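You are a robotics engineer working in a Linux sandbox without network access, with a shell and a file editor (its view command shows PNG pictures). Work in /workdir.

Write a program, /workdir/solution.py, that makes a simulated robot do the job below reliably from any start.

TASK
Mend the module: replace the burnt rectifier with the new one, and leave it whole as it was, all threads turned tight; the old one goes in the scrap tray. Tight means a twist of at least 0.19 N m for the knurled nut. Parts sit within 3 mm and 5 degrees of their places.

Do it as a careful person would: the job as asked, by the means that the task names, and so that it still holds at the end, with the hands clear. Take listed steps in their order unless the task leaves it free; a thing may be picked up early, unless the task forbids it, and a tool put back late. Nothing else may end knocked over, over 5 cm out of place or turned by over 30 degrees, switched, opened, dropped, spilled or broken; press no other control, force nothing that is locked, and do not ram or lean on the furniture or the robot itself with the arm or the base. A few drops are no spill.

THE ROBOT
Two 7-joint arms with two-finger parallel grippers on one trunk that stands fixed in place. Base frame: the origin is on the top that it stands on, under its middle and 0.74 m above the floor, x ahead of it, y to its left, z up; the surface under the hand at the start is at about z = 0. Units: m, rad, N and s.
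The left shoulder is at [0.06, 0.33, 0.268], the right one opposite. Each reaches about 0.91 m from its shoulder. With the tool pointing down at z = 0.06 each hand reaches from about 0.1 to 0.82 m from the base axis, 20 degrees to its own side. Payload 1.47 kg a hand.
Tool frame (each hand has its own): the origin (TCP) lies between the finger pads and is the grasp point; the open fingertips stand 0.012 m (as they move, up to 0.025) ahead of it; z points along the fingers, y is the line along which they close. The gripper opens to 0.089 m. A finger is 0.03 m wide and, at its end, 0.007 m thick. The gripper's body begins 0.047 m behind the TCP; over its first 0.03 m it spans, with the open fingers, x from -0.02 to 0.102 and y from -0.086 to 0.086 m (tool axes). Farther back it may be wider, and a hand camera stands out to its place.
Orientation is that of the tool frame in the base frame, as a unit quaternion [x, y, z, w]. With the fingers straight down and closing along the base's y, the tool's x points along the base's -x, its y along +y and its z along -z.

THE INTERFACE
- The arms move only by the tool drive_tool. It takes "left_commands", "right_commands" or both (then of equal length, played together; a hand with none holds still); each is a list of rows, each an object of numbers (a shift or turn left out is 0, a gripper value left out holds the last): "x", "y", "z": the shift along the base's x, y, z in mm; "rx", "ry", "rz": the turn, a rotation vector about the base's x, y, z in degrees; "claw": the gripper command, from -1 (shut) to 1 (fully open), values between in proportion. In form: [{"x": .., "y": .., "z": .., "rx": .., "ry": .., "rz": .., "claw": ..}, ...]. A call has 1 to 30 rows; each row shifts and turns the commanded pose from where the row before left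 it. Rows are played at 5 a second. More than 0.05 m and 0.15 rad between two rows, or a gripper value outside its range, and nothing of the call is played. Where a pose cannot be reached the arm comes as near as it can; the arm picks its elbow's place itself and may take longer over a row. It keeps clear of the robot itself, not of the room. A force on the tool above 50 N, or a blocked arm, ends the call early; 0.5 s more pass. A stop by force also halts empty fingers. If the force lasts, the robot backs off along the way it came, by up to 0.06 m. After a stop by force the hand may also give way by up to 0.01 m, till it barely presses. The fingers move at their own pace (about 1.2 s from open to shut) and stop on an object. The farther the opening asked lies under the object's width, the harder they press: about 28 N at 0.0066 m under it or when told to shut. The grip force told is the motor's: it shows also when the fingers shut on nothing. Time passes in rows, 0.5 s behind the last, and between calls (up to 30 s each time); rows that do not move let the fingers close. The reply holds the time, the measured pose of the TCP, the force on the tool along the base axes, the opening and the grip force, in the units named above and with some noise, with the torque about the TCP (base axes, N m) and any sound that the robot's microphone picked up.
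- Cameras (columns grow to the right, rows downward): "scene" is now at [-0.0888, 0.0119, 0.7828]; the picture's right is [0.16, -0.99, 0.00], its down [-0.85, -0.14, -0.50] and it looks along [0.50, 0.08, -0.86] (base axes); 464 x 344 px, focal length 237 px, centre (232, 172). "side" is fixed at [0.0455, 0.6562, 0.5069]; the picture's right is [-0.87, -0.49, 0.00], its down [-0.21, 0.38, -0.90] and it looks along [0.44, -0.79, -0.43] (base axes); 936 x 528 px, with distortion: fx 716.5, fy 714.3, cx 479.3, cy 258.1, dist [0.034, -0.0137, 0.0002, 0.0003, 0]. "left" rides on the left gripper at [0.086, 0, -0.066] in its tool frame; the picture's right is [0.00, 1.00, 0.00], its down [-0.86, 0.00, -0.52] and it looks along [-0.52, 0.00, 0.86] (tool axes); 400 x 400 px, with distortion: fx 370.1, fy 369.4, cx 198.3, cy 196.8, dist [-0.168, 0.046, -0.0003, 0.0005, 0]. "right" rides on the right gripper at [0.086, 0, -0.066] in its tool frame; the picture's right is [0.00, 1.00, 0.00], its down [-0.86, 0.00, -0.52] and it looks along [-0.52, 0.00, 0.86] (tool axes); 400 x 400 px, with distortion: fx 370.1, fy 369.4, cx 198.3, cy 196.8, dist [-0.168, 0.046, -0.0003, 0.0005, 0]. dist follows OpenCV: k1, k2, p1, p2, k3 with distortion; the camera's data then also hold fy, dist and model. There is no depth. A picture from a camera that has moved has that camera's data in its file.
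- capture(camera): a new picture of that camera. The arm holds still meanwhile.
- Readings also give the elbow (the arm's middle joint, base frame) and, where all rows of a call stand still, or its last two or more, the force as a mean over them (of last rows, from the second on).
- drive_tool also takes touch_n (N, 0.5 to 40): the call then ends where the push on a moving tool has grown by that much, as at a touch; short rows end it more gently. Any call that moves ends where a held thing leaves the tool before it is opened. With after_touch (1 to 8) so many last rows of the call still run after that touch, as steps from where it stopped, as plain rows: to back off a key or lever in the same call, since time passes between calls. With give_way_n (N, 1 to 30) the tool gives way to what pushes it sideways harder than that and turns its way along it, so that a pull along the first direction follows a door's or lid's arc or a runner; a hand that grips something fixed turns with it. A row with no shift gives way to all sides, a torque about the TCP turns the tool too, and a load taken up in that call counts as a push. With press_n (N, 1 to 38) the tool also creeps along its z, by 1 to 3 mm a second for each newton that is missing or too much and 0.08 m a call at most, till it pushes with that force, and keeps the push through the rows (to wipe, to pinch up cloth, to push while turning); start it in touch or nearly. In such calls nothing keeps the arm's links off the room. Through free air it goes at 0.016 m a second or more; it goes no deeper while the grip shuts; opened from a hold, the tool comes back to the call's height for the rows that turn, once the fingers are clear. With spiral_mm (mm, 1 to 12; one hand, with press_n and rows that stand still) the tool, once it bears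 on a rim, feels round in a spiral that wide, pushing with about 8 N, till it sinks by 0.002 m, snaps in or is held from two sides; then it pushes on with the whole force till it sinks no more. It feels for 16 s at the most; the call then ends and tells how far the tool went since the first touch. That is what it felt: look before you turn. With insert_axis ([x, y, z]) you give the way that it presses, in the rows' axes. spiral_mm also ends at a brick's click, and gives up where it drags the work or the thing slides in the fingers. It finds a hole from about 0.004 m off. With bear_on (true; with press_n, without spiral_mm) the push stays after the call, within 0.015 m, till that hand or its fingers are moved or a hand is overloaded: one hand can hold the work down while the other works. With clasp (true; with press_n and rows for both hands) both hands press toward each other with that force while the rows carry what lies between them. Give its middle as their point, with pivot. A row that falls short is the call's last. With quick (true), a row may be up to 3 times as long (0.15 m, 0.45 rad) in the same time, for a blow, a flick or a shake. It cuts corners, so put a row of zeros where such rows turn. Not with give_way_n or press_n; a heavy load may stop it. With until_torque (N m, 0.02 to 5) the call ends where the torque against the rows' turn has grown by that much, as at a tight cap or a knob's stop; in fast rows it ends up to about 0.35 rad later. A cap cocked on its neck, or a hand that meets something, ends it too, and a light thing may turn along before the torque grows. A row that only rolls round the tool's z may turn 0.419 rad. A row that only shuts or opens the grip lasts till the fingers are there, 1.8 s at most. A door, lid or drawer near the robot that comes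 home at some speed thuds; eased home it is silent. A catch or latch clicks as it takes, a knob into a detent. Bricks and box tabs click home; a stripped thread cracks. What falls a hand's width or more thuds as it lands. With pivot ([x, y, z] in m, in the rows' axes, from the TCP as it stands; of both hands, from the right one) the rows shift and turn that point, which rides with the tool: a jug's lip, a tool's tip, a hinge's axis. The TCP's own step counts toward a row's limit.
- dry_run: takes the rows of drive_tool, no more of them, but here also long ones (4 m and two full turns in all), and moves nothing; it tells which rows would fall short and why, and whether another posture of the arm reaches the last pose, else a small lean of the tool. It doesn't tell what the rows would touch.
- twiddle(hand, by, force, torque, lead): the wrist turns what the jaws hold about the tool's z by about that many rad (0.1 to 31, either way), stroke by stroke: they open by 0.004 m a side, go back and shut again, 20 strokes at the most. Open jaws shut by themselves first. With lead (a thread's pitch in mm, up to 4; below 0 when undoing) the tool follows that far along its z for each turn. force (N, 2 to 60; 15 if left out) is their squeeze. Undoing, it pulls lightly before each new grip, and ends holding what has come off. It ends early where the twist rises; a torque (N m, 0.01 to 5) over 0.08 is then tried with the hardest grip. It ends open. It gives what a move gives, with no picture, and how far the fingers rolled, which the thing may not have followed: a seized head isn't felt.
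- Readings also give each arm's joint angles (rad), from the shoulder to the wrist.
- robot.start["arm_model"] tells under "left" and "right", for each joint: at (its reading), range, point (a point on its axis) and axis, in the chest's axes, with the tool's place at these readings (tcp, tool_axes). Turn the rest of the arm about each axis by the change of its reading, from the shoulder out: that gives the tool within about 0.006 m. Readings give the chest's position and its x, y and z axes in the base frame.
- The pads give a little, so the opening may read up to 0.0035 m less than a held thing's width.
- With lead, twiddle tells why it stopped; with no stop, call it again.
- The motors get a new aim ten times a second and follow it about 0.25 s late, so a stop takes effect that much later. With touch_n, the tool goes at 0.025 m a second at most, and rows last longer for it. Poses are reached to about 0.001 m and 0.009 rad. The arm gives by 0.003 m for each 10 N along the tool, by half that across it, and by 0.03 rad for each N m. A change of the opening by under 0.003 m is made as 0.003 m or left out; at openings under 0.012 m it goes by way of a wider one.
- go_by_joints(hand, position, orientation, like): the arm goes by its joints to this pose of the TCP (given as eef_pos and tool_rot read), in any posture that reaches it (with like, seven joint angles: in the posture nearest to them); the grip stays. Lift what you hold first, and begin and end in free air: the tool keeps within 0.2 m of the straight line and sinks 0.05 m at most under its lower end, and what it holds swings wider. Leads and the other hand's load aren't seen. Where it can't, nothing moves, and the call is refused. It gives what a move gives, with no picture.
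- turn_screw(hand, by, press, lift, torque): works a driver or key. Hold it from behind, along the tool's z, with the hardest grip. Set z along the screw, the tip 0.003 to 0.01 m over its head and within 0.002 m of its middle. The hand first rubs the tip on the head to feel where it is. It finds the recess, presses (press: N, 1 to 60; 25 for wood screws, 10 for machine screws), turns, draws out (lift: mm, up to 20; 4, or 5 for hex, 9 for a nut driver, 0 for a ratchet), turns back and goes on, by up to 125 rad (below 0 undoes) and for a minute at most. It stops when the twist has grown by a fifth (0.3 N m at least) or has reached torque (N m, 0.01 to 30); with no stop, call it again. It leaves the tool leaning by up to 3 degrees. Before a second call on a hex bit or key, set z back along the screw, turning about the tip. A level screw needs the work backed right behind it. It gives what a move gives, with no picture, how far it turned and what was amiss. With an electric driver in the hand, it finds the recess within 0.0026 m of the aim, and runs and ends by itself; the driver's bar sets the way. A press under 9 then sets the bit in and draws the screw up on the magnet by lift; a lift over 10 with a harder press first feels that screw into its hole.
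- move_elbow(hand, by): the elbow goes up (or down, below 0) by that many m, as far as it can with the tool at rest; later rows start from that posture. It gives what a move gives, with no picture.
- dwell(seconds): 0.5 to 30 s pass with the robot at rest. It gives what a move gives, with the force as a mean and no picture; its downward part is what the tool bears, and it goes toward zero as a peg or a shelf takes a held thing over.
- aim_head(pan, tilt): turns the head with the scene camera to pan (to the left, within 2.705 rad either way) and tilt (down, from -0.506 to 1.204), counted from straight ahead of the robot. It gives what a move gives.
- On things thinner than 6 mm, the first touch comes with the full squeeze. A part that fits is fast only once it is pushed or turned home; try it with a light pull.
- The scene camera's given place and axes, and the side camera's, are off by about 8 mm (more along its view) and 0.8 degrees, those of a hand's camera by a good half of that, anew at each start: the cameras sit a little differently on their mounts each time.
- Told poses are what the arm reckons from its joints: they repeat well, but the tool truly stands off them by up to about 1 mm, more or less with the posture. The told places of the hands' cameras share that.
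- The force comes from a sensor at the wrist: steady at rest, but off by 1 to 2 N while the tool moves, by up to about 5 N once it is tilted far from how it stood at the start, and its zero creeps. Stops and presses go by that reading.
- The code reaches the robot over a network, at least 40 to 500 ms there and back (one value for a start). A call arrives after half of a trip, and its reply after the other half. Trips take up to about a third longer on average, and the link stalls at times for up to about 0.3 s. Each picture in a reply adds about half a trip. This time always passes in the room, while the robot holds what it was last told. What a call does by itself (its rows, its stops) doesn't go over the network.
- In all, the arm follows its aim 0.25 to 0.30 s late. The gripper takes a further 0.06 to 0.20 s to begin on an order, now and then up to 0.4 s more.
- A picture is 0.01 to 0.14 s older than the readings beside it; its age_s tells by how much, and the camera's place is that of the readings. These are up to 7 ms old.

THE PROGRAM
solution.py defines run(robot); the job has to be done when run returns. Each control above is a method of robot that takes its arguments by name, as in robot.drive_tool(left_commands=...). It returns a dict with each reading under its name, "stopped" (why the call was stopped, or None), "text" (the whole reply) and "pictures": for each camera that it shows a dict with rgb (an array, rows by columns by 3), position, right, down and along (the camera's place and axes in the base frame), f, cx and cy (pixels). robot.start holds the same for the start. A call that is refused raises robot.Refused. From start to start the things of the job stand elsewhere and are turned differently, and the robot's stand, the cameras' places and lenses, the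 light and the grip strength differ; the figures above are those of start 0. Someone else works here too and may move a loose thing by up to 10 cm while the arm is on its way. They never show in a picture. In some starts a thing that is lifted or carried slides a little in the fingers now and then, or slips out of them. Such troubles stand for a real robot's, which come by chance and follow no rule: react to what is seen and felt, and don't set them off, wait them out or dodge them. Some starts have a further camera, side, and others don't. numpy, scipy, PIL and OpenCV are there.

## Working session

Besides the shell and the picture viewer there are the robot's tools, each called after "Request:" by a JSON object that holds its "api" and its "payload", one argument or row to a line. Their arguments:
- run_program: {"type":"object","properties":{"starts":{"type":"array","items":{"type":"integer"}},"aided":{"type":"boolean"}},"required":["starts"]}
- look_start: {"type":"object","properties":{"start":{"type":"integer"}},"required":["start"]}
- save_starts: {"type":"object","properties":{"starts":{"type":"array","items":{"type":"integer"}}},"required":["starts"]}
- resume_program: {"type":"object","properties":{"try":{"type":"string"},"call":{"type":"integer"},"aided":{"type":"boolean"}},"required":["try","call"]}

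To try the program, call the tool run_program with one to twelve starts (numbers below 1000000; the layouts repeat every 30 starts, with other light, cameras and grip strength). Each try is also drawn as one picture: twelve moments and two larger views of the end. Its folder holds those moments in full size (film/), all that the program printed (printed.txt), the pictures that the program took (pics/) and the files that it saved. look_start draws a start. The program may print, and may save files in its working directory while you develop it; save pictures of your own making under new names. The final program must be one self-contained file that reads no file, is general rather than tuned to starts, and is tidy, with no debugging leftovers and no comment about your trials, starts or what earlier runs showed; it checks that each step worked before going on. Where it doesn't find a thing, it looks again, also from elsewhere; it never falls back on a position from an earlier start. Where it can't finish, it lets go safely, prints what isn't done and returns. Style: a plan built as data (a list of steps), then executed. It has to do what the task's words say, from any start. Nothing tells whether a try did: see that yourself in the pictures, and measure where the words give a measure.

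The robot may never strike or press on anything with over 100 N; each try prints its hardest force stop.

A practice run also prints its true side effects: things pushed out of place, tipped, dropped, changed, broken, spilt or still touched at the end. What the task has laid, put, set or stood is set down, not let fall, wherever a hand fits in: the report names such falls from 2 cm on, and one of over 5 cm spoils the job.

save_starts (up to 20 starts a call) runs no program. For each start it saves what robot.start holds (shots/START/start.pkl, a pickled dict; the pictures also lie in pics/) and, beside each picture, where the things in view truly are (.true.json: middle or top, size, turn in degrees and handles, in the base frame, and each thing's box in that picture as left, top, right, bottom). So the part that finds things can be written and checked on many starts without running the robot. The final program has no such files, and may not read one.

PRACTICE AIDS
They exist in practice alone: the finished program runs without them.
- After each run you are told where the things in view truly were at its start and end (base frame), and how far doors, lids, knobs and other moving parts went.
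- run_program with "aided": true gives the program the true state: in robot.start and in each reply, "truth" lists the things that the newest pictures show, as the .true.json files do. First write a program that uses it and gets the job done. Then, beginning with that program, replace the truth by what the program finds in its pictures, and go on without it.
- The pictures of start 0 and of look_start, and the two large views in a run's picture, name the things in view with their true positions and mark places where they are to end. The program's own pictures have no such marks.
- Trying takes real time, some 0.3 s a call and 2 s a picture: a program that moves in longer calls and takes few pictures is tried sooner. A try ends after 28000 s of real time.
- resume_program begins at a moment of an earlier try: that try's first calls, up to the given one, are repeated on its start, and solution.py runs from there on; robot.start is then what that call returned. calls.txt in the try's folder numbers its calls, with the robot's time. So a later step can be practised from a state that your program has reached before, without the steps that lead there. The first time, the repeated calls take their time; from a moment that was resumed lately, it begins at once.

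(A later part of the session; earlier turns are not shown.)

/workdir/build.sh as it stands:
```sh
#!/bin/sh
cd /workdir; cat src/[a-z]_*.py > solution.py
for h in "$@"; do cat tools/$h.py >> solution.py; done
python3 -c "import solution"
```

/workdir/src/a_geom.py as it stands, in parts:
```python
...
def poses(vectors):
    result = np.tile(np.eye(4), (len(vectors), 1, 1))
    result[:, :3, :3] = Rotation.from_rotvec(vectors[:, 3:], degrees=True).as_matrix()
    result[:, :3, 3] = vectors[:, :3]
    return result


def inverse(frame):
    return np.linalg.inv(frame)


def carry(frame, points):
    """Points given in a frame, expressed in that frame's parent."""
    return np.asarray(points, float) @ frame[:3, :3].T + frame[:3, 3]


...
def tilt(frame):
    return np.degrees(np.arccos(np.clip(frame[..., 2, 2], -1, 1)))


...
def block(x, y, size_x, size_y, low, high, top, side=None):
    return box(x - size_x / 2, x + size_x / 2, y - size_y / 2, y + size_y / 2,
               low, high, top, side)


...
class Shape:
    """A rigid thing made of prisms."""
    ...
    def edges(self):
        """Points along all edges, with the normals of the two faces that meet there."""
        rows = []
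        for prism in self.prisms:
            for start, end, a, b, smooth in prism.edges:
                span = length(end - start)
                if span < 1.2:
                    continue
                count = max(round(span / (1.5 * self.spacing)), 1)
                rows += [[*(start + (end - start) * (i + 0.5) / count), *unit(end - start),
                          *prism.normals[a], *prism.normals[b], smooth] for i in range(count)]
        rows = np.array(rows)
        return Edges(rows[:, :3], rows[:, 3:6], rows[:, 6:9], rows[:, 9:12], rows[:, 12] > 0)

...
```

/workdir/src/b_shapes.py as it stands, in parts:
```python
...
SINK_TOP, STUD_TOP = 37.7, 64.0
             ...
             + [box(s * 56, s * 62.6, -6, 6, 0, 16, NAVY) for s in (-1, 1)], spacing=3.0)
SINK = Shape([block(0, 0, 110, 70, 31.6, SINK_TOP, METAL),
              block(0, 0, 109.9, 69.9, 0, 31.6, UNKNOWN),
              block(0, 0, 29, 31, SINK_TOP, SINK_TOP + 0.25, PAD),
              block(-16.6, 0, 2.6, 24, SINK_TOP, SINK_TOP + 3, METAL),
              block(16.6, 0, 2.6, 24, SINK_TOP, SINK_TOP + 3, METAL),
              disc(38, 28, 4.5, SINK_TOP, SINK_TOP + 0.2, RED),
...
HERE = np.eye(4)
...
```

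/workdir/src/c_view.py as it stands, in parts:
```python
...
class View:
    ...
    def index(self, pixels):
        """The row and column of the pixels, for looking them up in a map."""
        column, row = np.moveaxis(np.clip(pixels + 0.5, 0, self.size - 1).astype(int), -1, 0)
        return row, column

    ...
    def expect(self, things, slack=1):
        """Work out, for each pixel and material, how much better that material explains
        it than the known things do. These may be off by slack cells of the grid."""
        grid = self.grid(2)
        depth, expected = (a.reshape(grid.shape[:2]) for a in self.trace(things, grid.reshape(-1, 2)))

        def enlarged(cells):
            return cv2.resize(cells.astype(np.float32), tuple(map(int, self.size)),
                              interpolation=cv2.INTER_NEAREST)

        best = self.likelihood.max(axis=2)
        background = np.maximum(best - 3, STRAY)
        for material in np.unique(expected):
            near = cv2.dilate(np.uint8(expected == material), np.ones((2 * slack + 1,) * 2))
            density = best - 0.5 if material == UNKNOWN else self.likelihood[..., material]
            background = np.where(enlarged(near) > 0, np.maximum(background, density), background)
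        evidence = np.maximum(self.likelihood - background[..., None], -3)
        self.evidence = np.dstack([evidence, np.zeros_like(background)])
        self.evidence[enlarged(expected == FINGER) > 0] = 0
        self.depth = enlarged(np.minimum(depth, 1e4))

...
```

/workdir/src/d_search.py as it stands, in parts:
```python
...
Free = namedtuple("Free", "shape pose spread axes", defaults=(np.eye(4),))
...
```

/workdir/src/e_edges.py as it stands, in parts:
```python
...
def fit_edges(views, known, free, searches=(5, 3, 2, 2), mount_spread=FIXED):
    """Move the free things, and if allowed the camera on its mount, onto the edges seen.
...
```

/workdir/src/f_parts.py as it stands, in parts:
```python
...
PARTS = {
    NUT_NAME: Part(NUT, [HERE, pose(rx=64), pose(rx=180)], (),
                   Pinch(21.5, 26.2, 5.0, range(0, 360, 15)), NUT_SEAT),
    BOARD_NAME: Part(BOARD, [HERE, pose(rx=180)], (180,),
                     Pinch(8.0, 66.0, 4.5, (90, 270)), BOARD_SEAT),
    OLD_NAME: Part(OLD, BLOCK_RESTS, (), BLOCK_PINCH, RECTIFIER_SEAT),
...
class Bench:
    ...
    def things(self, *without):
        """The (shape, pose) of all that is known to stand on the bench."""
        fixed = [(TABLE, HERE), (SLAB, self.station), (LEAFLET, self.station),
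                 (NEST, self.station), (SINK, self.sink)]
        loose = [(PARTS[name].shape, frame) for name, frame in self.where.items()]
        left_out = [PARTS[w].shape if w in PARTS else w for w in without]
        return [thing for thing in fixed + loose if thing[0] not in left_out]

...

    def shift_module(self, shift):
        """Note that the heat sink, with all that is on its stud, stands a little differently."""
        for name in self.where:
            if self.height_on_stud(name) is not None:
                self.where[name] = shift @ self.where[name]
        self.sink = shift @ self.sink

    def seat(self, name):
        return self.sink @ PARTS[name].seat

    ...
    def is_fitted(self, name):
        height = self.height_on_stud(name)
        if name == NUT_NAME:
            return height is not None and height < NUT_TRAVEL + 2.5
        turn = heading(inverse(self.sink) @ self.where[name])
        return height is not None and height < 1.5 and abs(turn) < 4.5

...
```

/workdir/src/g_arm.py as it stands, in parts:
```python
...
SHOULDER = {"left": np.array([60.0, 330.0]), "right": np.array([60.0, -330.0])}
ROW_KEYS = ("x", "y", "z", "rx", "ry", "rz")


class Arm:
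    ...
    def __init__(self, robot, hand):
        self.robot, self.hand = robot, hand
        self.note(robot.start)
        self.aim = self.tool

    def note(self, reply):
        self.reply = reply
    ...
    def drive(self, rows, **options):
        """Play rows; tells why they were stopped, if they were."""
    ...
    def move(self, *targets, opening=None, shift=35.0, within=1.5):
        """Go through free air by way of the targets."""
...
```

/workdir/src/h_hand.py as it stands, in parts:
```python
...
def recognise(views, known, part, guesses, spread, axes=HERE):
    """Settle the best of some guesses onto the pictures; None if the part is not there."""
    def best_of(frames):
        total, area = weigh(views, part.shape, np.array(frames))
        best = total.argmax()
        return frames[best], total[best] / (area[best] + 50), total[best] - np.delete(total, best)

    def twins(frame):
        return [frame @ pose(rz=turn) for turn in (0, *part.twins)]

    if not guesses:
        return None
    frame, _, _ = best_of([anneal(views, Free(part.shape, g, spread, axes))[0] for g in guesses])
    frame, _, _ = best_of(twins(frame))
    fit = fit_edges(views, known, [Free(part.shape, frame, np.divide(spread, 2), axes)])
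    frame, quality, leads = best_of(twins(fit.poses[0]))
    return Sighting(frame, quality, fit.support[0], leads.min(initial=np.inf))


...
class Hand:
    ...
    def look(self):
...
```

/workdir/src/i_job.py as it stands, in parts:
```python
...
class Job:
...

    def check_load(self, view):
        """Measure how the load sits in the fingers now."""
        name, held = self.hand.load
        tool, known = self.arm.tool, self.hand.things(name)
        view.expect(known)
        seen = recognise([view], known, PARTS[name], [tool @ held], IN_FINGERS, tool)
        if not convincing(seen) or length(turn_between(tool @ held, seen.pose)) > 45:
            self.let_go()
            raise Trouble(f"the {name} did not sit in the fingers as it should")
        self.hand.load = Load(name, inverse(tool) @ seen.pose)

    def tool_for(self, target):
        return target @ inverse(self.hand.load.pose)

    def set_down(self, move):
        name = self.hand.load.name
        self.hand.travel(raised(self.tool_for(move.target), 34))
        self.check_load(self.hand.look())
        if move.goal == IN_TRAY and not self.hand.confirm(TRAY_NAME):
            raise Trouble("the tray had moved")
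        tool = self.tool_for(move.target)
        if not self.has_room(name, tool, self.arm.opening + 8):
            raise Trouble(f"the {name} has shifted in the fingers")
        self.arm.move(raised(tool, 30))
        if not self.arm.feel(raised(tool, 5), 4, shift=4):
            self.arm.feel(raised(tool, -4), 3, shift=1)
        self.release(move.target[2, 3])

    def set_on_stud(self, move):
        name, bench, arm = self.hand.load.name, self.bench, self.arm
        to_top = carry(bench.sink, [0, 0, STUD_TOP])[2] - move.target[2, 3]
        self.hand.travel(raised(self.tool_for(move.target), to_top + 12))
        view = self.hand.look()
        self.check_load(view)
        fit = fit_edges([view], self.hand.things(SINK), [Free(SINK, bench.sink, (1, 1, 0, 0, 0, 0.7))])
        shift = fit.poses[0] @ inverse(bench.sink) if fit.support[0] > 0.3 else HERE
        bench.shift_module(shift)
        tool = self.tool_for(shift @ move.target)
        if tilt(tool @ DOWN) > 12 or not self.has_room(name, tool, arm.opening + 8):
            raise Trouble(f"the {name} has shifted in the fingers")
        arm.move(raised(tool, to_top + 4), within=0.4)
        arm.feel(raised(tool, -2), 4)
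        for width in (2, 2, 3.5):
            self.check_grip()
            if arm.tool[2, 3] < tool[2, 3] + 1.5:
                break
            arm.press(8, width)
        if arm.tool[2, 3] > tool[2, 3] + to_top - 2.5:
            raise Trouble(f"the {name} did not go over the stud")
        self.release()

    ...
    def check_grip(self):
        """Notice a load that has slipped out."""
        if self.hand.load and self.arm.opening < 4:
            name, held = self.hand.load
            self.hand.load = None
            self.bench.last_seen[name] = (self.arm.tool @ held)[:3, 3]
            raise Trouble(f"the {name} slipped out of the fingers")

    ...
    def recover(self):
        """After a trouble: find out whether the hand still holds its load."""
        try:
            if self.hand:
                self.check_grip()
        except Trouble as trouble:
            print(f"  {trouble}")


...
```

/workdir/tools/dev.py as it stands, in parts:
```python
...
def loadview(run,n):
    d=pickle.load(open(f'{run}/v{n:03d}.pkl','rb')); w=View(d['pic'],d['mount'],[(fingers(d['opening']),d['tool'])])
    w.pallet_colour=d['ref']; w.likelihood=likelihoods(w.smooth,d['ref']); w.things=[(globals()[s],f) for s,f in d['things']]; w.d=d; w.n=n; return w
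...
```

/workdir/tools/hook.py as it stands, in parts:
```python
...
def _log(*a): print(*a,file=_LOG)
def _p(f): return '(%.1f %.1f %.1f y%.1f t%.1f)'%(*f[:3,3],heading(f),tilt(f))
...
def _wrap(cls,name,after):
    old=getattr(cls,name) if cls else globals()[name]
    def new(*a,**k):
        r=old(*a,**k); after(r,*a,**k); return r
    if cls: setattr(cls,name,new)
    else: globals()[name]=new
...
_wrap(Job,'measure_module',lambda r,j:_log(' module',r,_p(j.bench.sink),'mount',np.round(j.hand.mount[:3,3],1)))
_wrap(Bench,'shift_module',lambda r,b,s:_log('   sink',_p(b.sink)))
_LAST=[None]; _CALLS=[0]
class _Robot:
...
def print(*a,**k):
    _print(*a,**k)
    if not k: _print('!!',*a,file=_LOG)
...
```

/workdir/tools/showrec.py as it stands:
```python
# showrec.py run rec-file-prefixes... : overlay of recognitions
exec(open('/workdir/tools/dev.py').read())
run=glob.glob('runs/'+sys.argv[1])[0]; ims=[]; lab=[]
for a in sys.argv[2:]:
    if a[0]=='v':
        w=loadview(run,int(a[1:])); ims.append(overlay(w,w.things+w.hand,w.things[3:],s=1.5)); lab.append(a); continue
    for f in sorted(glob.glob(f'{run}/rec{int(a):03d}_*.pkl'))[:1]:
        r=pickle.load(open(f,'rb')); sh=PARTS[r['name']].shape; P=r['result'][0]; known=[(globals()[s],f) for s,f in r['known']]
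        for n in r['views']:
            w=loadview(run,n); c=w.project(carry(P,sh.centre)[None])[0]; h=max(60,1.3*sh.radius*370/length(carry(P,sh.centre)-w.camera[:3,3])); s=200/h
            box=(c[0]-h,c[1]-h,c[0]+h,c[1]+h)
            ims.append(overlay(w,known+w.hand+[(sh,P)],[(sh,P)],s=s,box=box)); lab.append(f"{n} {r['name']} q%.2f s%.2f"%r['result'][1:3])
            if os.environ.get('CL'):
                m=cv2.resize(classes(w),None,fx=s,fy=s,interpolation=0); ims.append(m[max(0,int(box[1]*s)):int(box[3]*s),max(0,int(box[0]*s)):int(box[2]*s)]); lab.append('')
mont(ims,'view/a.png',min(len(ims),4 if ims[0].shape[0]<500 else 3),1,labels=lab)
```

View /workdir/runs/012_start0/film.png

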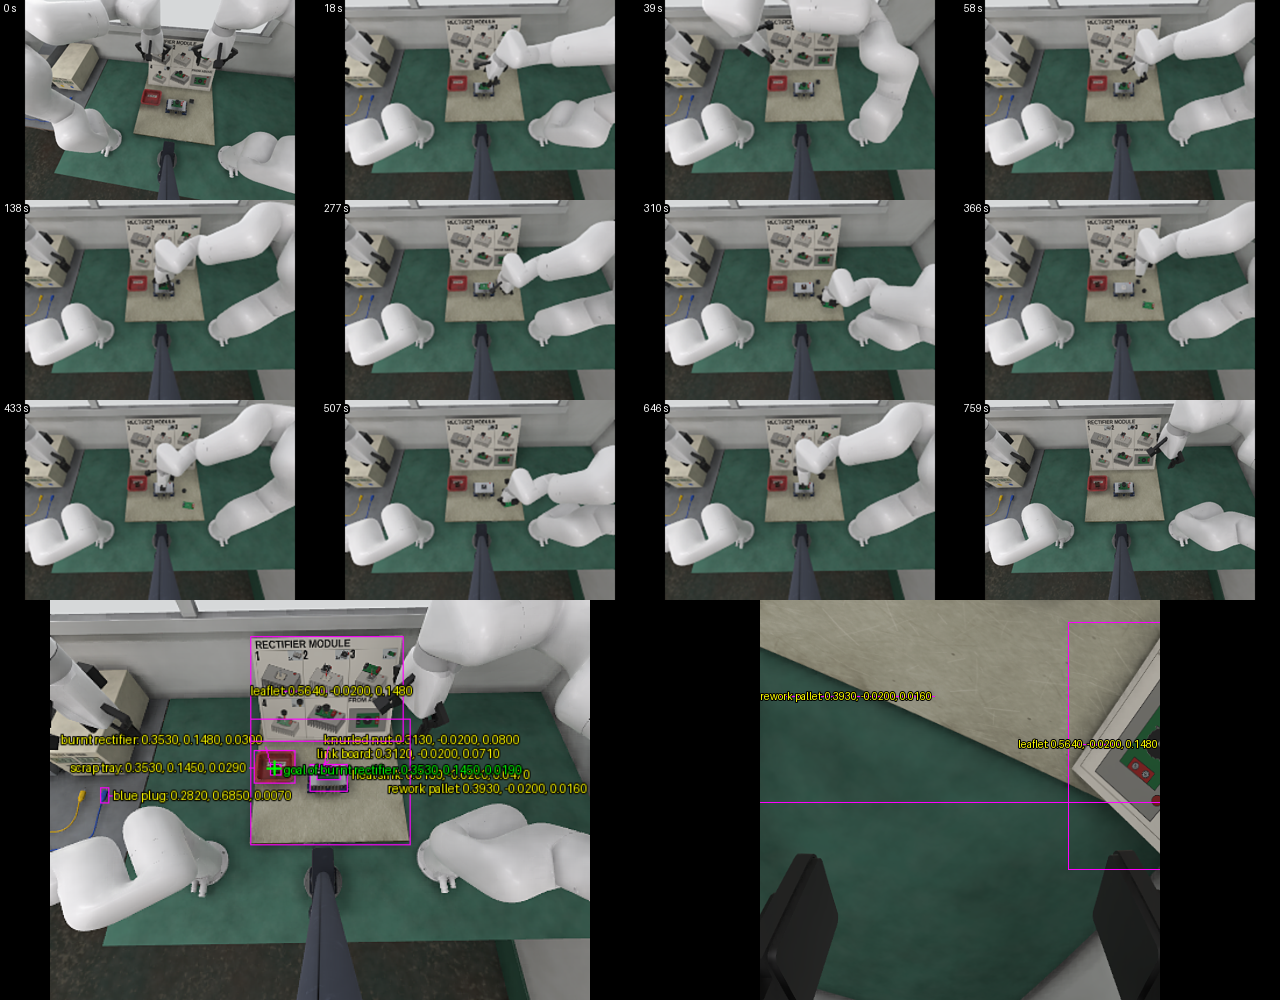

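```bash
cd /workdir && python3 tools/showrec.py 012_start0 v17 v38 v46 v49 v14 v22; sed -n '66,80p;110,117p;140,147p;178,186p' runs/012_start0/calls.txt | cut -c1-260
```

```text
66 286.4 s drive_tool
67 287.5 s drive_tool
68 290.5 s drive_tool
69 292.6 s drive_tool
70 294.8 s drive_tool
71 295.9 s drive_tool
72 299.7 s drive_tool
73 299.9 s capture
74 301.8 s drive_tool
75 302.9 s drive_tool
76 309.6 s drive_tool
77 312.1 s drive_tool
78 313.4 s drive_tool
79 315.5 s drive_tool
80 315.7 s dry_run
110 356.8 s drive_tool
111 357.9 s drive_tool
112 359.0 s drive_tool
113 361.9 s drive_tool
114 363.6 s drive_tool
115 366.1 s drive_tool
116 366.3 s dry_run
117 369.7 s drive_tool
140 396.4 s drive_tool
141 397.5 s drive_tool
142 400.4 s drive_tool
143 401.9 s drive_tool
144 404.9 s drive_tool
145 406.7 s drive_tool
146 406.9 s dry_run
147 410.6 s drive_tool
178 456.5 s drive_tool
179 456.7 s capture
180 458.3 s drive_tool
181 461.2 s drive_tool
182 463.3 s drive_tool
183 465.8 s drive_tool
184 466.0 s dry_run
185 468.9 s drive_tool
186 469.0 s capture
```

View /workdir/view/a.png

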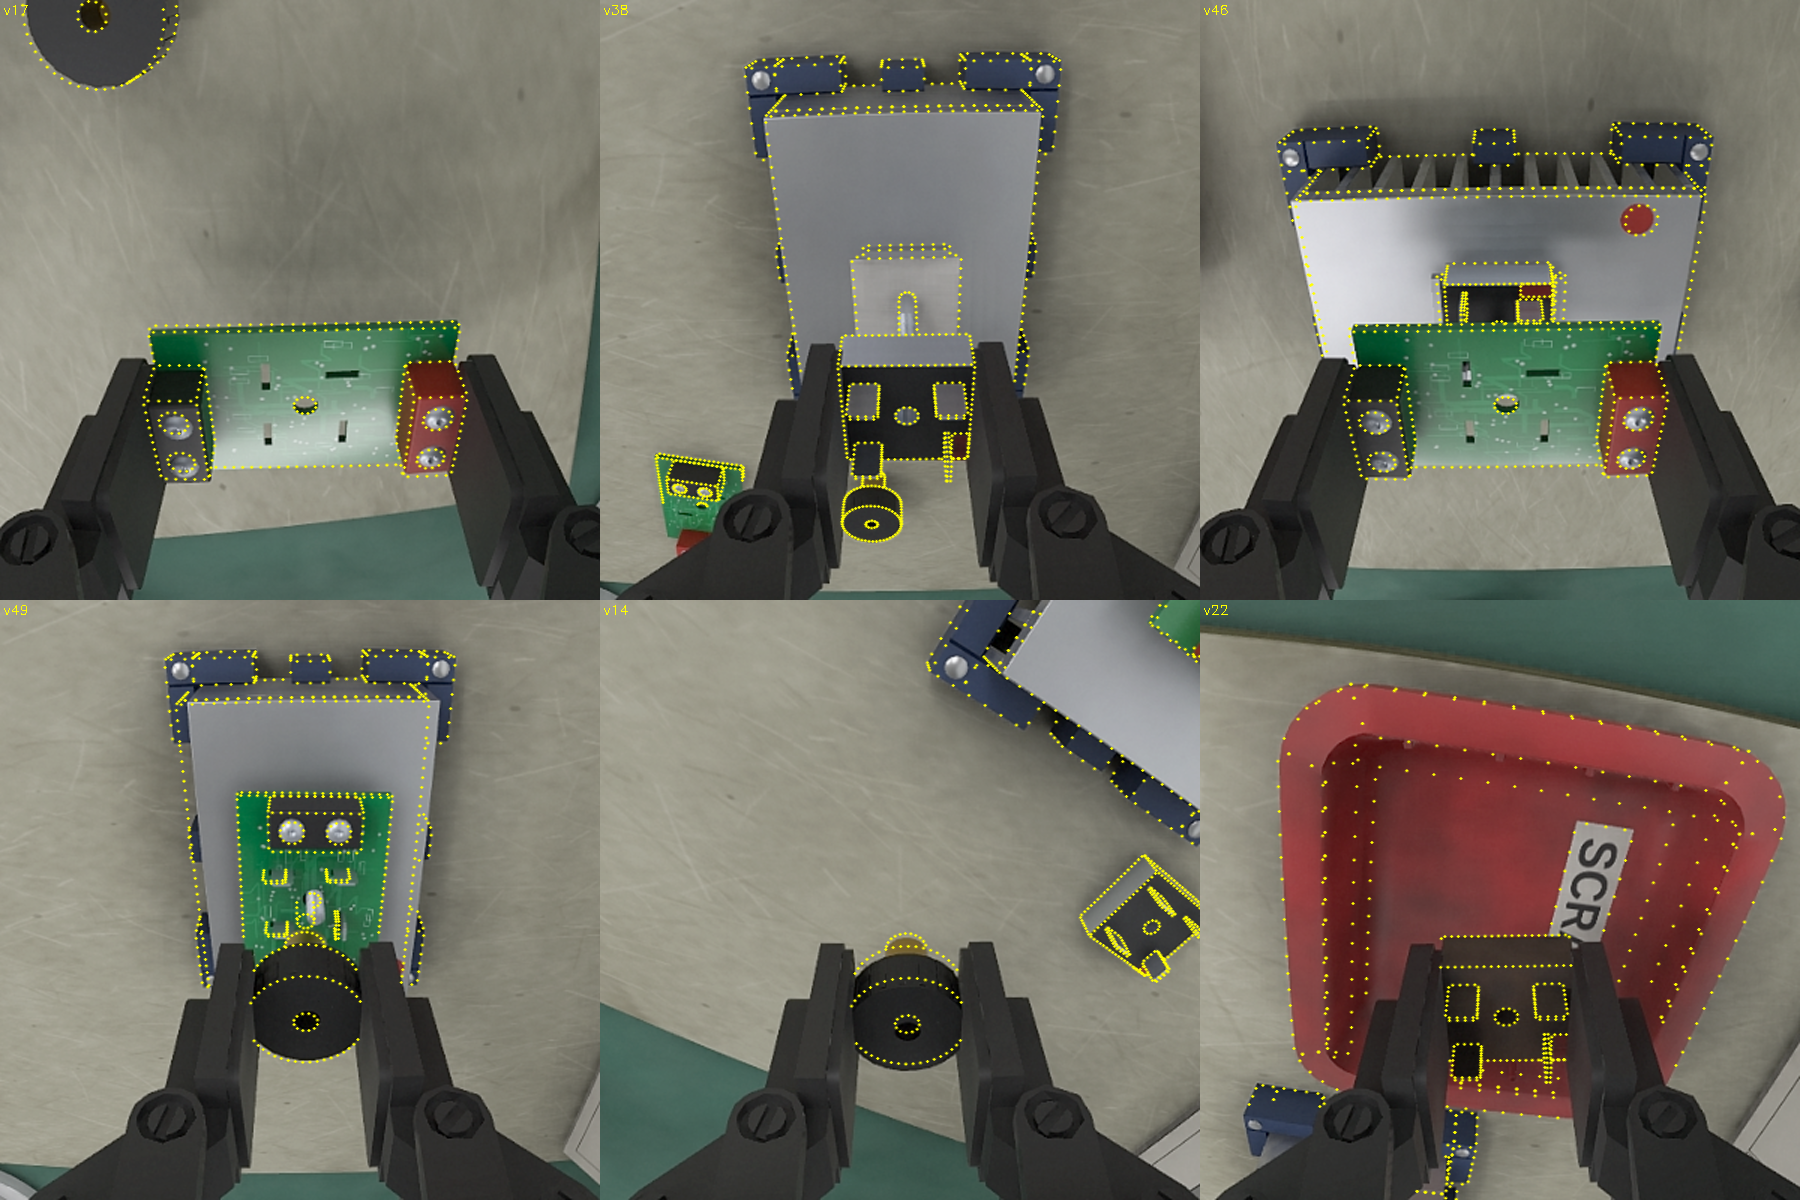

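```bash
cd /workdir && ls runs; grep -l "left the tool" runs/*/printed.txt runs/*/calls.txt 2>/dev/null; ls tools; grep -n "claw" tools/*.py | head -20; cat tools/t7lib.py | head -60
```

```text
003_start0
004_start0
005_start0
006_start0
007_start0
008_start10
008_start11
008_start16
008_start5
008_start6
008_start8
009_start1
009_start25
010_start15
010_start20
010_start26
010_start28
010_start33
010_start4
010_start43
010_start47
010_start49
010_start62
010_start7
010_start78
011_start0
012_start0
runs/006_start0/printed.txt
runs/008_start8/printed.txt
runs/012_start0/printed.txt
aided.py
base.py
collect.py
dev.py
hook.py
meas.py
mont.py
showrec.py
summ.py
t1.py
t2.py
t3.py
t4.py
t5.py
t6.py
t7.py
t7lib.py
t8.py
t9.py
tools/aided.py:33:            print('LOST',name,tag); robot.dwell(seconds=1); go(at(a.p,0.2),claw=1); look('after','scene',[name]); look('after',names=[name]); raise StopIteration
tools/aided.py:35:        c=seen[name]['centre']; go(at(a.p,0.14)); go(at(c,0.14),y,claw=claw(w)); look('pre'); c=seen[name]['centre']
tools/aided.py:36:        go(at(c,0.14)); go(at(c,c[2]+dz+0.03)); look('pre2'); c=seen[name]['centre']; go(at(c,c[2]+dz+0.03)); go(at(c,c[2]+dz),touch_n=6); a.go(claw=-1); held(name,'grip')
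tools/aided.py:39:        go(at(p,0.14),y); held(name,'carry'); go(at(p,z+0.012)); go(at(p,z-0.01),touch_n=3,step=0.002); a.go(claw=claw(w)); go(at(p,0.14)); look('put',names=[name])
tools/aided.py:46:        if w: a.go(claw=claw(w)); go([mx,my,0.14]); look('left',names=[name])
tools/aided.py:48:        go([mx,my,0.15],myaw+45,claw=claw(0.04)); go([mx,my,0.1055],touch_n=5)
tools/base.py:17:    def go(s,p=None,R=None,claw=None,step=0.04,**k):
tools/base.py:22:        if claw is not None: row['claw']=float(claw)
tools/base.py:40:def claw(w): return float(np.clip(w/0.0889*2-1,-1,1))
exec(open('/workdir/tools/dev.py').read())
t=time.time(); STATION.exposure; MODULE.exposure; print(len(STATION.skin.points),len(MODULE.skin.points),time.time()-t)
def find_station(pic):
    w=View(pic); table=[(TABLE,HERE)]
    places=plan_grid(np.array([380.,0]),300,20)
    pts=np.column_stack([places,np.full(len(places),15.)])
    px=w.project(pts); w.balance(px[w.shows(px)]); w.expect(table)
    frames=np.array([pose(*p,rz=a) for p in pts for a in range(0,360,10)])
    c=strongest([w],STATION,frames,4,100,400)
    c=[anneal([w],Free(STATION,f,(15,15,0,0,0,6)),count=1500)[0] for f in c]
    s,a=weigh([w],STATION,np.array(c)); o=np.argsort(-s)
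    return [c[i] for i in o],s[o]/a[o],w
```

```bash
cd /workdir && cat tools/aided.py tools/base.py; cut -c1-200 runs/008_start8/printed.txt | head -40; cut -c1-200 runs/006_start0/printed.txt | grep -n -B3 -A2 "left the tool"
```

```text
def run(robot):
    T=truth(robot.start)
    a=Arm(robot,'right'); b=Arm(robot,'left')
    b.go([0.25,0.42,0.3])
    hs=T['heat sink']; mx,my=hs['centre'][:2]; myaw=hs['yaw']
    Rm=Rot.from_euler('z',myaw,degrees=True)
    def W(x,y): return np.array([mx,my,0])+Rm.apply([x,y,0])
    seen={k:v for k,v in T.items()}
    k=[0]
    def look(tag,cam='right',names=()):
        c=robot.capture(camera=cam); TT=truth(c)
        for n,t in TT.items():
            o=seen.get(n)
            if n in names or (o and (np.linalg.norm(np.subtract(o['centre'],t['centre']))>0.004 or abs(o['tilt']-t['tilt'])>3)):
                rel=a.rot().inv().apply(np.array(t['centre'])-a.pos())*1000
                print(f"  {tag} t{a.last['clock']} {n} {t['centre']} y{t['yaw']} t{t['tilt']} rel{np.round(rel)} w{a.last['right_gripper_width']}")
            seen[n]=t
    yaw=[0.0]
    def go(p,y=None,**kw):
        if y is not None:
            az=np.degrees(np.arctan2(p[1]+0.33,p[0]-0.06)); y=az-180+(y-az)%360-180
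            while abs(y-yaw[0])>120:
                yaw[0]+=np.sign(y-yaw[0])*100; a.go(None,down(yaw[0]))
            yaw[0]=y
        a.go(p,down(yaw[0]),**kw)
        if 'touch_n' not in kw: a.drive([{}]*2)
        for l in a.last['text'].split('\n'):
            if 'sound' in l or 'heard' in l: print('   ',l)
    def at(p,z): return [p[0],p[1],z]
    def held(name,tag):
        look(tag,names=[name])
        if a.last['right_gripper_width']<0.01:
            print('LOST',name,tag); robot.dwell(seconds=1); go(at(a.p,0.2),claw=1); look('after','scene',[name]); look('after',names=[name]); raise StopIteration
    def pick(name,y,w,dz):
        c=seen[name]['centre']; go(at(a.p,0.14)); go(at(c,0.14),y,claw=claw(w)); look('pre'); c=seen[name]['centre']
        go(at(c,0.14)); go(at(c,c[2]+dz+0.03)); look('pre2'); c=seen[name]['centre']; go(at(c,c[2]+dz+0.03)); go(at(c,c[2]+dz),touch_n=6); a.go(claw=-1); held(name,'grip')
        go(at(c,c[2]+dz+0.03),step=0.006); go(at(c,0.14)); held(name,'lift')
    def put(name,p,y,z,w):
        go(at(p,0.14),y); held(name,'carry'); go(at(p,z+0.012)); go(at(p,z-0.01),touch_n=3,step=0.002); a.go(claw=claw(w)); go(at(p,0.14)); look('put',names=[name])
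    def fit(name,y,z0,z1,w):
        go([mx,my,0.14],y); held(name,'carry'); go([mx,my,z0+0.004]); go([mx,my,z1-0.003],touch_n=3,step=0.002); print('   touch',a.pos()[2],'want',z1)
        for i in range(2):
            if a.pos()[2]>z1+0.0015 and name!='knurled nut':
                a.drive([{}]*5,press_n=8,spiral_mm=2); a.sync(); print('   spiral',a.pos(),a.last['right_force'],short(a.last).split('||',1)[-1][:250])
        look('fit',names=[name])
        if w: a.go(claw=claw(w)); go([mx,my,0.14]); look('left',names=[name])
    try:
        go([mx,my,0.15],myaw+45,claw=claw(0.04)); go([mx,my,0.1055],touch_n=5)
        for i in range(3):
            a.last=robot.twiddle(hand='right',by=-31,force=30,lead=-0.8); a.sync(); print('tw',a.last['clock'],short(a.last))
            if a.last['stopped']: break
        yaw[0]=np.degrees(np.arctan2(*(-a.rot().as_matrix()[[1,0],0])))
        held('knurled nut','off'); go(at(a.p,0.14),step=0.01); held('knurled nut','lift')
        n=Rm.inv().apply(np.array(seen['new rectifier']['centre'])-W(0,0))
        spots=sorted([(0.09,-0.09),(0,-0.1),(-0.09,-0.09),(0.15,0)],key=lambda s:-np.hypot(s[0]-n[0],s[1]-n[1]))[:2]
        put('knurled nut',W(*spots[0]),myaw,0.053,0.042)
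        pick('link board',myaw+90,0.08,0.017); put('link board',W(*spots[1]),myaw-90,0.039,0.08)
        seen.setdefault('burnt rectifier',dict(centre=[mx,my,0.063],tilt=0))
        pick('burnt rectifier',myaw,0.042,0.018); put('burnt rectifier',seen['scrap tray']['centre'],myaw,0.046,0.042)
        look('scene','scene')
        t=seen['new rectifier']; pick('new rectifier',t['yaw'],0.04,0.017); fit('new rectifier',myaw,0.107,0.0805,0.04)
        look('scene','scene')
        pick('link board',seen['link board']['yaw']-90,0.08,0.017); fit('link board',myaw-90,0.103,0.088,0.08)
        look('scene','scene')
        pick('knurled nut',myaw,0.04,0.025); fit('knurled nut',myaw+45,0.118,0.105,None)
        for i in range(3):
            a.last=robot.twiddle(hand='right',by=31,force=20,lead=0.8,torque=0.3); a.sync(); print('tw',a.last['clock'],a.pos()[2],short(a.last))
            if a.last['stopped']: break
        a.go(a.p+[0,0,0.05])
    except StopIteration: pass
import numpy as np, cv2, json, pickle
from scipy.spatial.transform import Rotation as Rot
CAMP=np.array([0.086,0,-0.066])
def down(yaw=0.0,pitch=0.0):
    """tool down, yaw deg about base z; pitch deg about tool y"""
    return Rot.from_euler('z',yaw,degrees=True)*Rot.from_quat([0,1,0,0])*Rot.from_euler('y',pitch,degrees=True)
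class Arm:
    def __init__(s,robot,hand):
        s.r=robot; s.h=hand; s.last=robot.start
        s.sync()
    def sync(s):
        s.p=np.array(s.last[s.h+'_eef_pos'],float); s.R=Rot.from_quat(s.last[s.h+'_tool_rot'])
    def pos(s): return np.array(s.last[s.h+'_eef_pos'],float)
    def rot(s): return Rot.from_quat(s.last[s.h+'_tool_rot'])
    def drive(s,rows,**k):
        s.last=s.r.drive_tool(**{s.h+'_commands':rows},**k); return s.last
    def go(s,p=None,R=None,claw=None,step=0.04,**k):
        p=s.p if p is None else np.array(p,float); R=s.R if R is None else R
        d=p-s.p; rv=(R*s.R.inv()).as_rotvec()
        n=max(1,int(np.ceil(max(np.linalg.norm(d)/step,np.linalg.norm(rv)/0.14))))
        row=dict(zip(['x','y','z','rx','ry','rz'],map(float,list(d/n*1000)+list(np.degrees(rv/n)))))
        if claw is not None: row['claw']=float(claw)
        rows=[row]*n
        for i in range(0,n,30):
            s.drive(rows[i:i+30],**k)
            if s.last['stopped']: break
        s.p=p; s.R=R
        if s.last['stopped']:
            print('STOP',s.last['stopped']); s.sync()
        return s.last
    def rep(s,tag=''):
        L=s.last;h=s.h
        print(tag,'t',L['clock'],'p',L[h+'_eef_pos'],'err',np.round((s.pos()-s.p)*1000,1),np.round(np.degrees((s.rot()*s.R.inv()).as_rotvec()),2),'F',L[h+'_force'],'T',L[h+'_ft_torque'],'w',L[h+'_gripper_width'],L[h+'_finger_force'],'q',L[h+'_joint angles'],'pics',list(L.get('pictures',{})))
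def truth(rep):
    return {t['name']:t for t in rep['truth'] if 'centre' in t}
def view_pose(target,dist,yaw,pitch):
    R=down(yaw,pitch)
    along=R.apply([-0.5156,0,0.8568])
    return np.array(target)-along*dist-R.apply(CAMP),R
def claw(w): return float(np.clip(w/0.0889*2-1,-1,1))
def short(rep):
    return ' || '.join(l for l in rep['text'].split('\n') if not l.startswith(('left_','right_','chest','head','clock')))
def tr(rep,*names):
    T=truth(rep)
    return ' | '.join(f"{n} {t['centre']} y{t['yaw']} t{t['tilt']}" for n,t in T.items() if any(k in n for k in names))
def mksnap(robot):
    def snap(tag,cam='right',names=('nut','link','rect','heat')):
        c=robot.capture(camera=cam)
        cv2.imwrite(f'x_{tag}.png',c['pictures'][cam]['rgb'][:,:,::-1])
        pickle.dump(c,open(f'x_{tag}.pkl','wb'))
        if 'truth' in c: print('  snap',tag,tr(c,*names))
        return c
    return snap
def settle(a,tol=0.00025,n=4):
    goal=a.p.copy()
    for i in range(n):
        e=goal-a.pos()
        if np.linalg.norm(e)<tol: break
        a.go(a.p+e); print('   settle',np.round(e*1000,1),'->',np.round((goal-a.pos())*1000,1))
def rep2(a,tag):
    L=a.last;h=a.h
    print(tag,'t',L['clock'],'p',L[h+'_eef_pos'],'F',L[h+'_force'],'T',L[h+'_ft_torque'],'w',L[h+'_gripper_width'],L[h+'_finger_force'],short(L))
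tw 70.8 fingers rolled: -13.963 || strokes: 5
tw 133.7 fingers rolled: -12.566 || strokes: 5
tw 194.1 fingers rolled: -12.566 || strokes: 5 || stopped: it has come off its thread and is still held
  off t194.1 knurled nut [0.262, 0.03, 0.09] y-13.0 t1 rel[ 1.  0. 27.] w0.026
  lift t196.6 knurled nut [0.262, 0.029, 0.113] y-13.0 t1 rel[ 0. -0. 27.] w0.026
  carry t202.8 knurled nut [0.173, 0.119, 0.113] y-137.0 t1 rel[-1.  0. 27.] w0.026
STOP stopped in row 8 (right hand): the force on the tool changed by as much as was asked; the commanded pose now lies on the row's line, as far along as the tool got
  put t210.9 knurled nut [0.174, 0.119, 0.029] y-136.0 t0 rel[ -1.   2. 111.] w0.042
  grip t227.0 link board [0.263, 0.03, 0.071] y-90.0 t0 rel[-1. -0. 17.] w0.066
  lift t231.9 link board [0.263, 0.03, 0.123] y-90.0 t0 rel[-1. -0. 17.] w0.066
  carry t239.0 link board [0.162, 0.029, 0.123] y90.0 t0 rel[-1.  1. 17.] w0.066
STOP stopped in row 9 (right hand): the force on the tool changed by as much as was asked; the commanded pose now lies on the row's line, as far along as the tool got
  put t247.6 link board [0.162, 0.029, 0.022] y90.0 t0 rel[ -1.   0. 118.] w0.08
  grip t263.5 burnt rectifier [0.262, 0.03, 0.064] y-90.0 t0 rel[ 1. -0. 18.] w0.0284
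STOP stopped in row 5 (right hand): the held thing left the tool; the commanded pose is now the measured one
  lift t268.3 burnt rectifier [0.263, 0.029, 0.064] y-89.0 t0 rel[-1. -0. 76.] w0.0
LOST burnt rectifier lift
  after t272.2 burnt rectifier [0.263, 0.029, 0.064] y-89.0 t0 rel[ -1.   0. 136.] w0.0888
  after t272.2 burnt rectifier [0.263, 0.029, 0.064] y-89.0 t0 rel[ -1.   0. 136.] w0.0888
22-up t 273.3 p [0.3133, -0.02, 0.1046] err [0.5 0.  1.1] [-0.24 -0.08 -0.  ] F [0.1, -0.3, -0.5] T [0.04, 0.01, 0.0] w 0.042 27.3 q [0.408, -0.033, 0.48, 2.466, 0.017, 0.707, -0.696] pics []
23-  snap b_up new rectifier [0.369, -0.113, 0.026] y-96.0 t0 | link board [0.313, -0.021, 0.092] y-90.0 t0 | knurled nut [0.221, -0.12, 0.029] y79.0 t0 | burnt rectifier [0.312, -0.02, 0.064] y-90.0 t0 
24-  snap b_park new rectifier [0.369, -0.113, 0.026] y-96.0 t0 | link board [0.269, -0.17, 0.033] y-90.0 t0 | knurled nut [0.221, -0.12, 0.029] y79.0 t0 | burnt rectifier [0.312, -0.02, 0.064] y-90.0 t0
25:STOP stopped in row 5 (right hand): the held thing left the tool; the commanded pose is now the measured one
26-touch t 279.5 p [0.2732, -0.1684, 0.0415] err [0. 0. 0.] [0. 0. 0.] F [0.3, -0.6, 1.0] T [0.03, 0.08, 0.0] w 0.0 18.4 q [0.372, -0.281, 0.344, 2.969, 0.201, 0.435, -1.047] pics []
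27-  snap b_down new rectifier [0.369, -0.113, 0.026] y-96.0 t0 | link board [0.292, -0.164, 0.022] y-89.0 t0 | knurled nut [0.221, -0.12, 0.029] y79.0 t0 | burnt rectifier [0.312, -0.02, 0.064] y-90.0 t
```

```bash
cd /workdir && python3 - <<'E'
def sub(f,a,b):
    s=open('src/'+f).read(); assert s.count(a)==1,(f,a,s.count(a)); open('src/'+f,'w').write(s.replace(a,b))
sub('b_shapes.py','''SINK = Shape([block(0, 0, 110, 70, 31.6, SINK_TOP, METAL),
              block(0, 0, 109.9, 69.9, 0, 31.6, UNKNOWN),
''','''SINK = Shape([block(0, 0, 110, 70, 0, SINK_TOP, METAL, UNKNOWN),
''')
sub('a_geom.py','''                if span < 1.2:
''','''                if span < 1.2 or not prism.decal and prism.colours[a] == prism.colours[b] == UNKNOWN:
''')
sub('c_view.py','''        evidence = np.maximum(self.likelihood - background[..., None], -3)
''','''        evidence = np.maximum(self.likelihood - background[..., None], -3)
        evidence[..., GREEN] = np.maximum(evidence[..., GREEN], -1)  # glare may whiten the board
''')
sub('h_hand.py','''    frame, _, _ = best_of(twins(frame))
    fit = fit_edges(views, known, [Free(part.shape, frame, np.divide(spread, 2), axes)])
''','''    fit = max((fit_edges(views, known, [Free(part.shape, start, np.divide(spread, 2), axes)])
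               for start in (best_of(twins(frame))[0], best_of(guesses)[0])),
              key=lambda fit: fit.support[0])
''')
sub('i_job.py','''        view = self.hand.look()
        self.check_load(view)
        fit = fit_edges([view], self.hand.things(SINK), [Free(SINK, bench.sink, (1, 1, 0, 0, 0, 0.7))])
        shift = fit.poses[0] @ inverse(bench.sink) if fit.support[0] > 0.3 else HERE
        bench.shift_module(shift)
        tool = self.tool_for(shift @ move.target)
''','''        self.check_load()
        tool = self.tool_for(move.target)
''')
sub('i_job.py','self.check_load(self.hand.look())','self.check_load()')
sub('i_job.py','''    def check_load(self, view):
        """Measure how the load sits in the fingers now."""
        name, held = self.hand.load
''','''    def check_load(self):
        """Measure how the load sits in the fingers now."""
        view = self.hand.look()
        self.check_grip()
        name, held = self.hand.load
''')
sub('i_job.py','''            if self.hand:
                self.check_grip()
''','''            if self.hand and self.hand.load:
                self.arm.set_opening(0)
                self.check_grip()
''')
s=open('src/f_parts.py').read(); a=s.index('    def shift_module'); b=s.index('    def seat('); open('src/f_parts.py','w').write(s[:a]+s[b:])
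sub('g_arm.py','''        self.aim = self.tool

    def set_opening''','''        push = max(self.reply[self.hand + "_force"][2], 0.0)
        self.drive([{"z": GIVE * push}])
        self.aim = self.tool

    def set_opening''')
sub('g_arm.py','''ROW_KEYS = ("x", "y", "z", "rx", "ry", "rz")
''','''ROW_KEYS = ("x", "y", "z", "rx", "ry", "rz")
GIVE = 0.35  # mm for each N along the tool
''')
sub('f_parts.py','height < 1.5 and abs(turn) < 4.5','height < 2.2 and abs(turn) < 4.5')
s=open('tools/hook.py').read(); s=s.replace("_wrap(Bench,'shift_module',lambda r,b,s:_log('   sink',_p(b.sink)))\n",""); open('tools/hook.py','w').write(s)
E
cat > tools/replay.py <<'E'
# replay.py runglob [name] : redo logged recognitions with the current source
exec(open('/workdir/tools/dev.py').read())
for run in sorted(glob.glob('runs/'+sys.argv[1])):
  for f in sorted(glob.glob(run+'/rec*.pkl')):
    r=pickle.load(open(f,'rb'))
    if len(sys.argv)>2 and sys.argv[2] not in r['name']: continue
    part=PARTS[r['name']]; known=[(globals()[s],p) for s,p in r['known']]; V=[loadview(run,n) for n in r['views']]
    for v in V: v.expect(known)
    s=recognise(V,known,part,r['guesses'],r['spread'],HERE if r['axes'] is None else r['axes']); t=r['truth']
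    def err(P): return np.round(carry(P,[0,0,t['size'][2]*500])-1000*np.array(t['centre']),1) if t else None
    print(f[5:],r['name'][:6],'old',err(r['result'][0]),'q%.2f s%.2f'%r['result'][1:3],'new',err(s.pose),'q%.2f s%.2f'%s[1:3],'tilt %.1f'%tilt(s.pose))
E
python3 tools/replay.py 012_start0
```

```text
012_start0/rec009_5.pkl scrap  old [-0.1 -0.1  0.4] q2.52 s0.57 new [-0.1 -0.1  0.4] q2.52 s0.57 tilt 0.0
012_start0/rec012_6.pkl new re old [ 0.3 -0.4 -0.6] q2.63 s0.71 new [ 0.3 -0.4 -0.6] q2.63 s0.71 tilt 0.3
012_start0/rec013_1.pkl knurle old [-0.1 -1.1 -1.1] q1.90 s0.33 new [ 0.  -0.3 -0.4] q1.74 s0.62 tilt 0.1
012_start0/rec014_1.pkl knurle old [ 1.1 -1.1 -1.6] q2.17 s0.61 new [ 0.3 -0.5 -0.5] q2.10 s0.73 tilt 1.2
012_start0/rec015_1.pkl knurle old [-0.3 -0.2 -0.4] q1.89 s0.72 new [-0.4 -0.1 -0.3] q1.61 s0.75 tilt 0.3
012_start0/rec016_1.pkl link b old [ 0.2 -0.4  0.5] q2.11 s0.66 new [ 0.1 -0.7  0.3] q2.18 s0.75 tilt 0.2
012_start0/rec017_1.pkl link b old [ 0.9  0.3 -7. ] q1.88 s0.16 new [ 0.7  0.1 -0. ] q1.34 s0.46 tilt 1.5
012_start0/rec020_5.pkl link b old [-0.2 -0.6  0.4] q2.57 s0.77 new [-0.2 -0.6  0.4] q2.57 s0.77 tilt 0.2
012_start0/rec021_1.pkl burnt  old [-0.1 -0.4 -0.8] q2.65 s0.82 new [-0.  -0.3 -0.5] q2.61 s0.82 tilt 0.1
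012_start0/rec022_1.pkl burnt  old [-0.1 -1.2 -1.5] q2.45 s0.61 new [-0.5 -0.  -0. ] q2.33 s0.63 tilt 0.7
012_start0/rec023_1.pkl scrap  old [-0.2  0.4  0.2] q1.99 s0.64 new [-0.2  0.4  0.2] q1.99 s0.64 tilt 0.0
012_start0/rec024_1.pkl burnt  old [-0.2 -0.8 -0.4] q2.32 s0.73 new [-0.2 -0.8 -0.3] q2.31 s0.74 tilt 0.3
012_start0/rec025_1.pkl new re old [ 0.2  0.  -0.2] q2.76 s0.79 new [ 0.2  0.  -0.2] q2.76 s0.79 tilt 0.0
012_start0/rec028_5.pkl new re old [-0.1 -0.3 -0.3] q2.63 s0.71 new [-0.1 -0.3 -0.3] q2.63 s0.71 tilt 0.4
012_start0/rec029_1.pkl new re old [ 49.3 -47.2  -0.5] q-2.95 s0.00 new [ 49.3 -47.2  -0.5] q-2.95 s0.00 tilt 0.0
012_start0/rec031_5.pkl new re old [ 0.8 -0.1  0. ] q2.45 s0.67 new [ 0.8 -0.1  0. ] q2.45 s0.67 tilt 0.0
012_start0/rec032_1.pkl new re old [ 0.6 -0.3 -0.3] q2.79 s0.86 new [ 0.6 -0.3 -0.3] q2.79 s0.86 tilt 0.0
012_start0/rec036_10.pkl new re old [-0.3 -0.5 -0.8] q1.79 s0.76 new [-0.4 -0.7 -1.1] q1.82 s0.77 tilt 0.2
012_start0/rec037_1.pkl new re old [-0.2  0.   0.3] q2.17 s0.84 new [-0.3 -0.5 -0.5] q2.20 s0.86 tilt 0.2
012_start0/rec038_1.pkl new re old [ 0.4 -1.5 -1.7] q1.39 s0.56 new [0.2 0.3 0.2] q1.07 s0.73 tilt 0.3
012_start0/rec039_1.pkl new re old [-0.1 -1.3 -1.4] q2.06 s0.84 new [-0.1 -1.3 -1.4] q2.06 s0.84 tilt 0.3
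012_start0/rec040_1.pkl link b old [-0.4 -0.9  0.2] q2.59 s0.87 new [-0.4 -0.9  0.1] q2.59 s0.87 tilt 0.0
012_start0/rec041_1.pkl link b old [ 87.1 142.4 103. ] q0.00 s0.00 new [ 91.9 142.7 104.7] q0.00 s0.00 tilt 23.2
012_start0/rec044_5.pkl link b old [-0.5 -1.  -0. ] q2.57 s0.79 new [-0.4 -1.   0.1] q2.57 s0.79 tilt 0.3
012_start0/rec045_1.pkl link b old [-0.2 -0.8  0.1] q2.62 s0.87 new [-0.2 -0.8  0.1] q2.62 s0.87 tilt 0.0
012_start0/rec046_1.pkl link b old [ 1.  -0.3  0.3] q2.16 s0.61 new [ 1.2 -0.   0.4] q2.15 s0.62 tilt 0.4
012_start0/rec047_1.pkl link b old [-0.4 -0.2  0.1] q2.18 s0.74 new [-0.2 -0.3  0.4] q2.19 s0.74 tilt 0.8
012_start0/rec048_1.pkl knurle old [-0.1 -0.3 -0.5] q1.87 s0.71 new [-0.1 -0.3 -0.5] q1.87 s0.71 tilt 0.3
012_start0/rec049_1.pkl knurle old [ 0.   0.1 -0. ] q2.18 s0.67 new [ 0.   0.1 -0. ] q2.18 s0.67 tilt 1.6
012_start0/rec050_1.pkl knurle old [ 0.3 -1.6 -1.7] q1.90 s0.60 new [ 0.3 -1.  -0.9] q1.57 s0.70 tilt 0.3
012_start0/rec051_1.pkl knurle old [ 0.2 -1.6 -1.2] q2.10 s0.41 new [ 0.3 -1.6 -1.2] q1.90 s0.42 tilt 0.6
012_start0/rec052_1.pkl knurle old [-0.4 -1.9 -3. ] q1.99 s0.52 new [-0.4 -1.9 -3. ] q1.99 s0.52 tilt 2.2
012_start0/rec054_1.pkl link b old [ 0.6 -1.   0.2] q1.92 s0.64 new [ 0.9 -0.5  0.9] q1.93 s0.68 tilt 1.5
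012_start0/rec056_1.pkl burnt  old [-0.2 -0.6 -0.5] q2.13 s0.66 new [-0.2 -0.6 -0.5] q2.13 s0.66 tilt 0.3
```

```bash
cd /workdir && CL=1 python3 tools/showrec.py 012_start0 13 51 52 14; ./build.sh hook; rm -f log.txt
```

```text
Traceback (most recent call last):
  File "/workdir/tools/showrec.py", line 10, in <module>
    w=loadview(run,n); c=w.project(carry(P,sh.centre)[None])[0]; h=max(60,1.3*sh.radius*370/length(carry(P,sh.centre)-w.camera[:3,3])); s=200/h
  File "<string>", line 34, in loadview
  File "src", line 347, in fingers
TypeError: 'tuple' object is not callable
```

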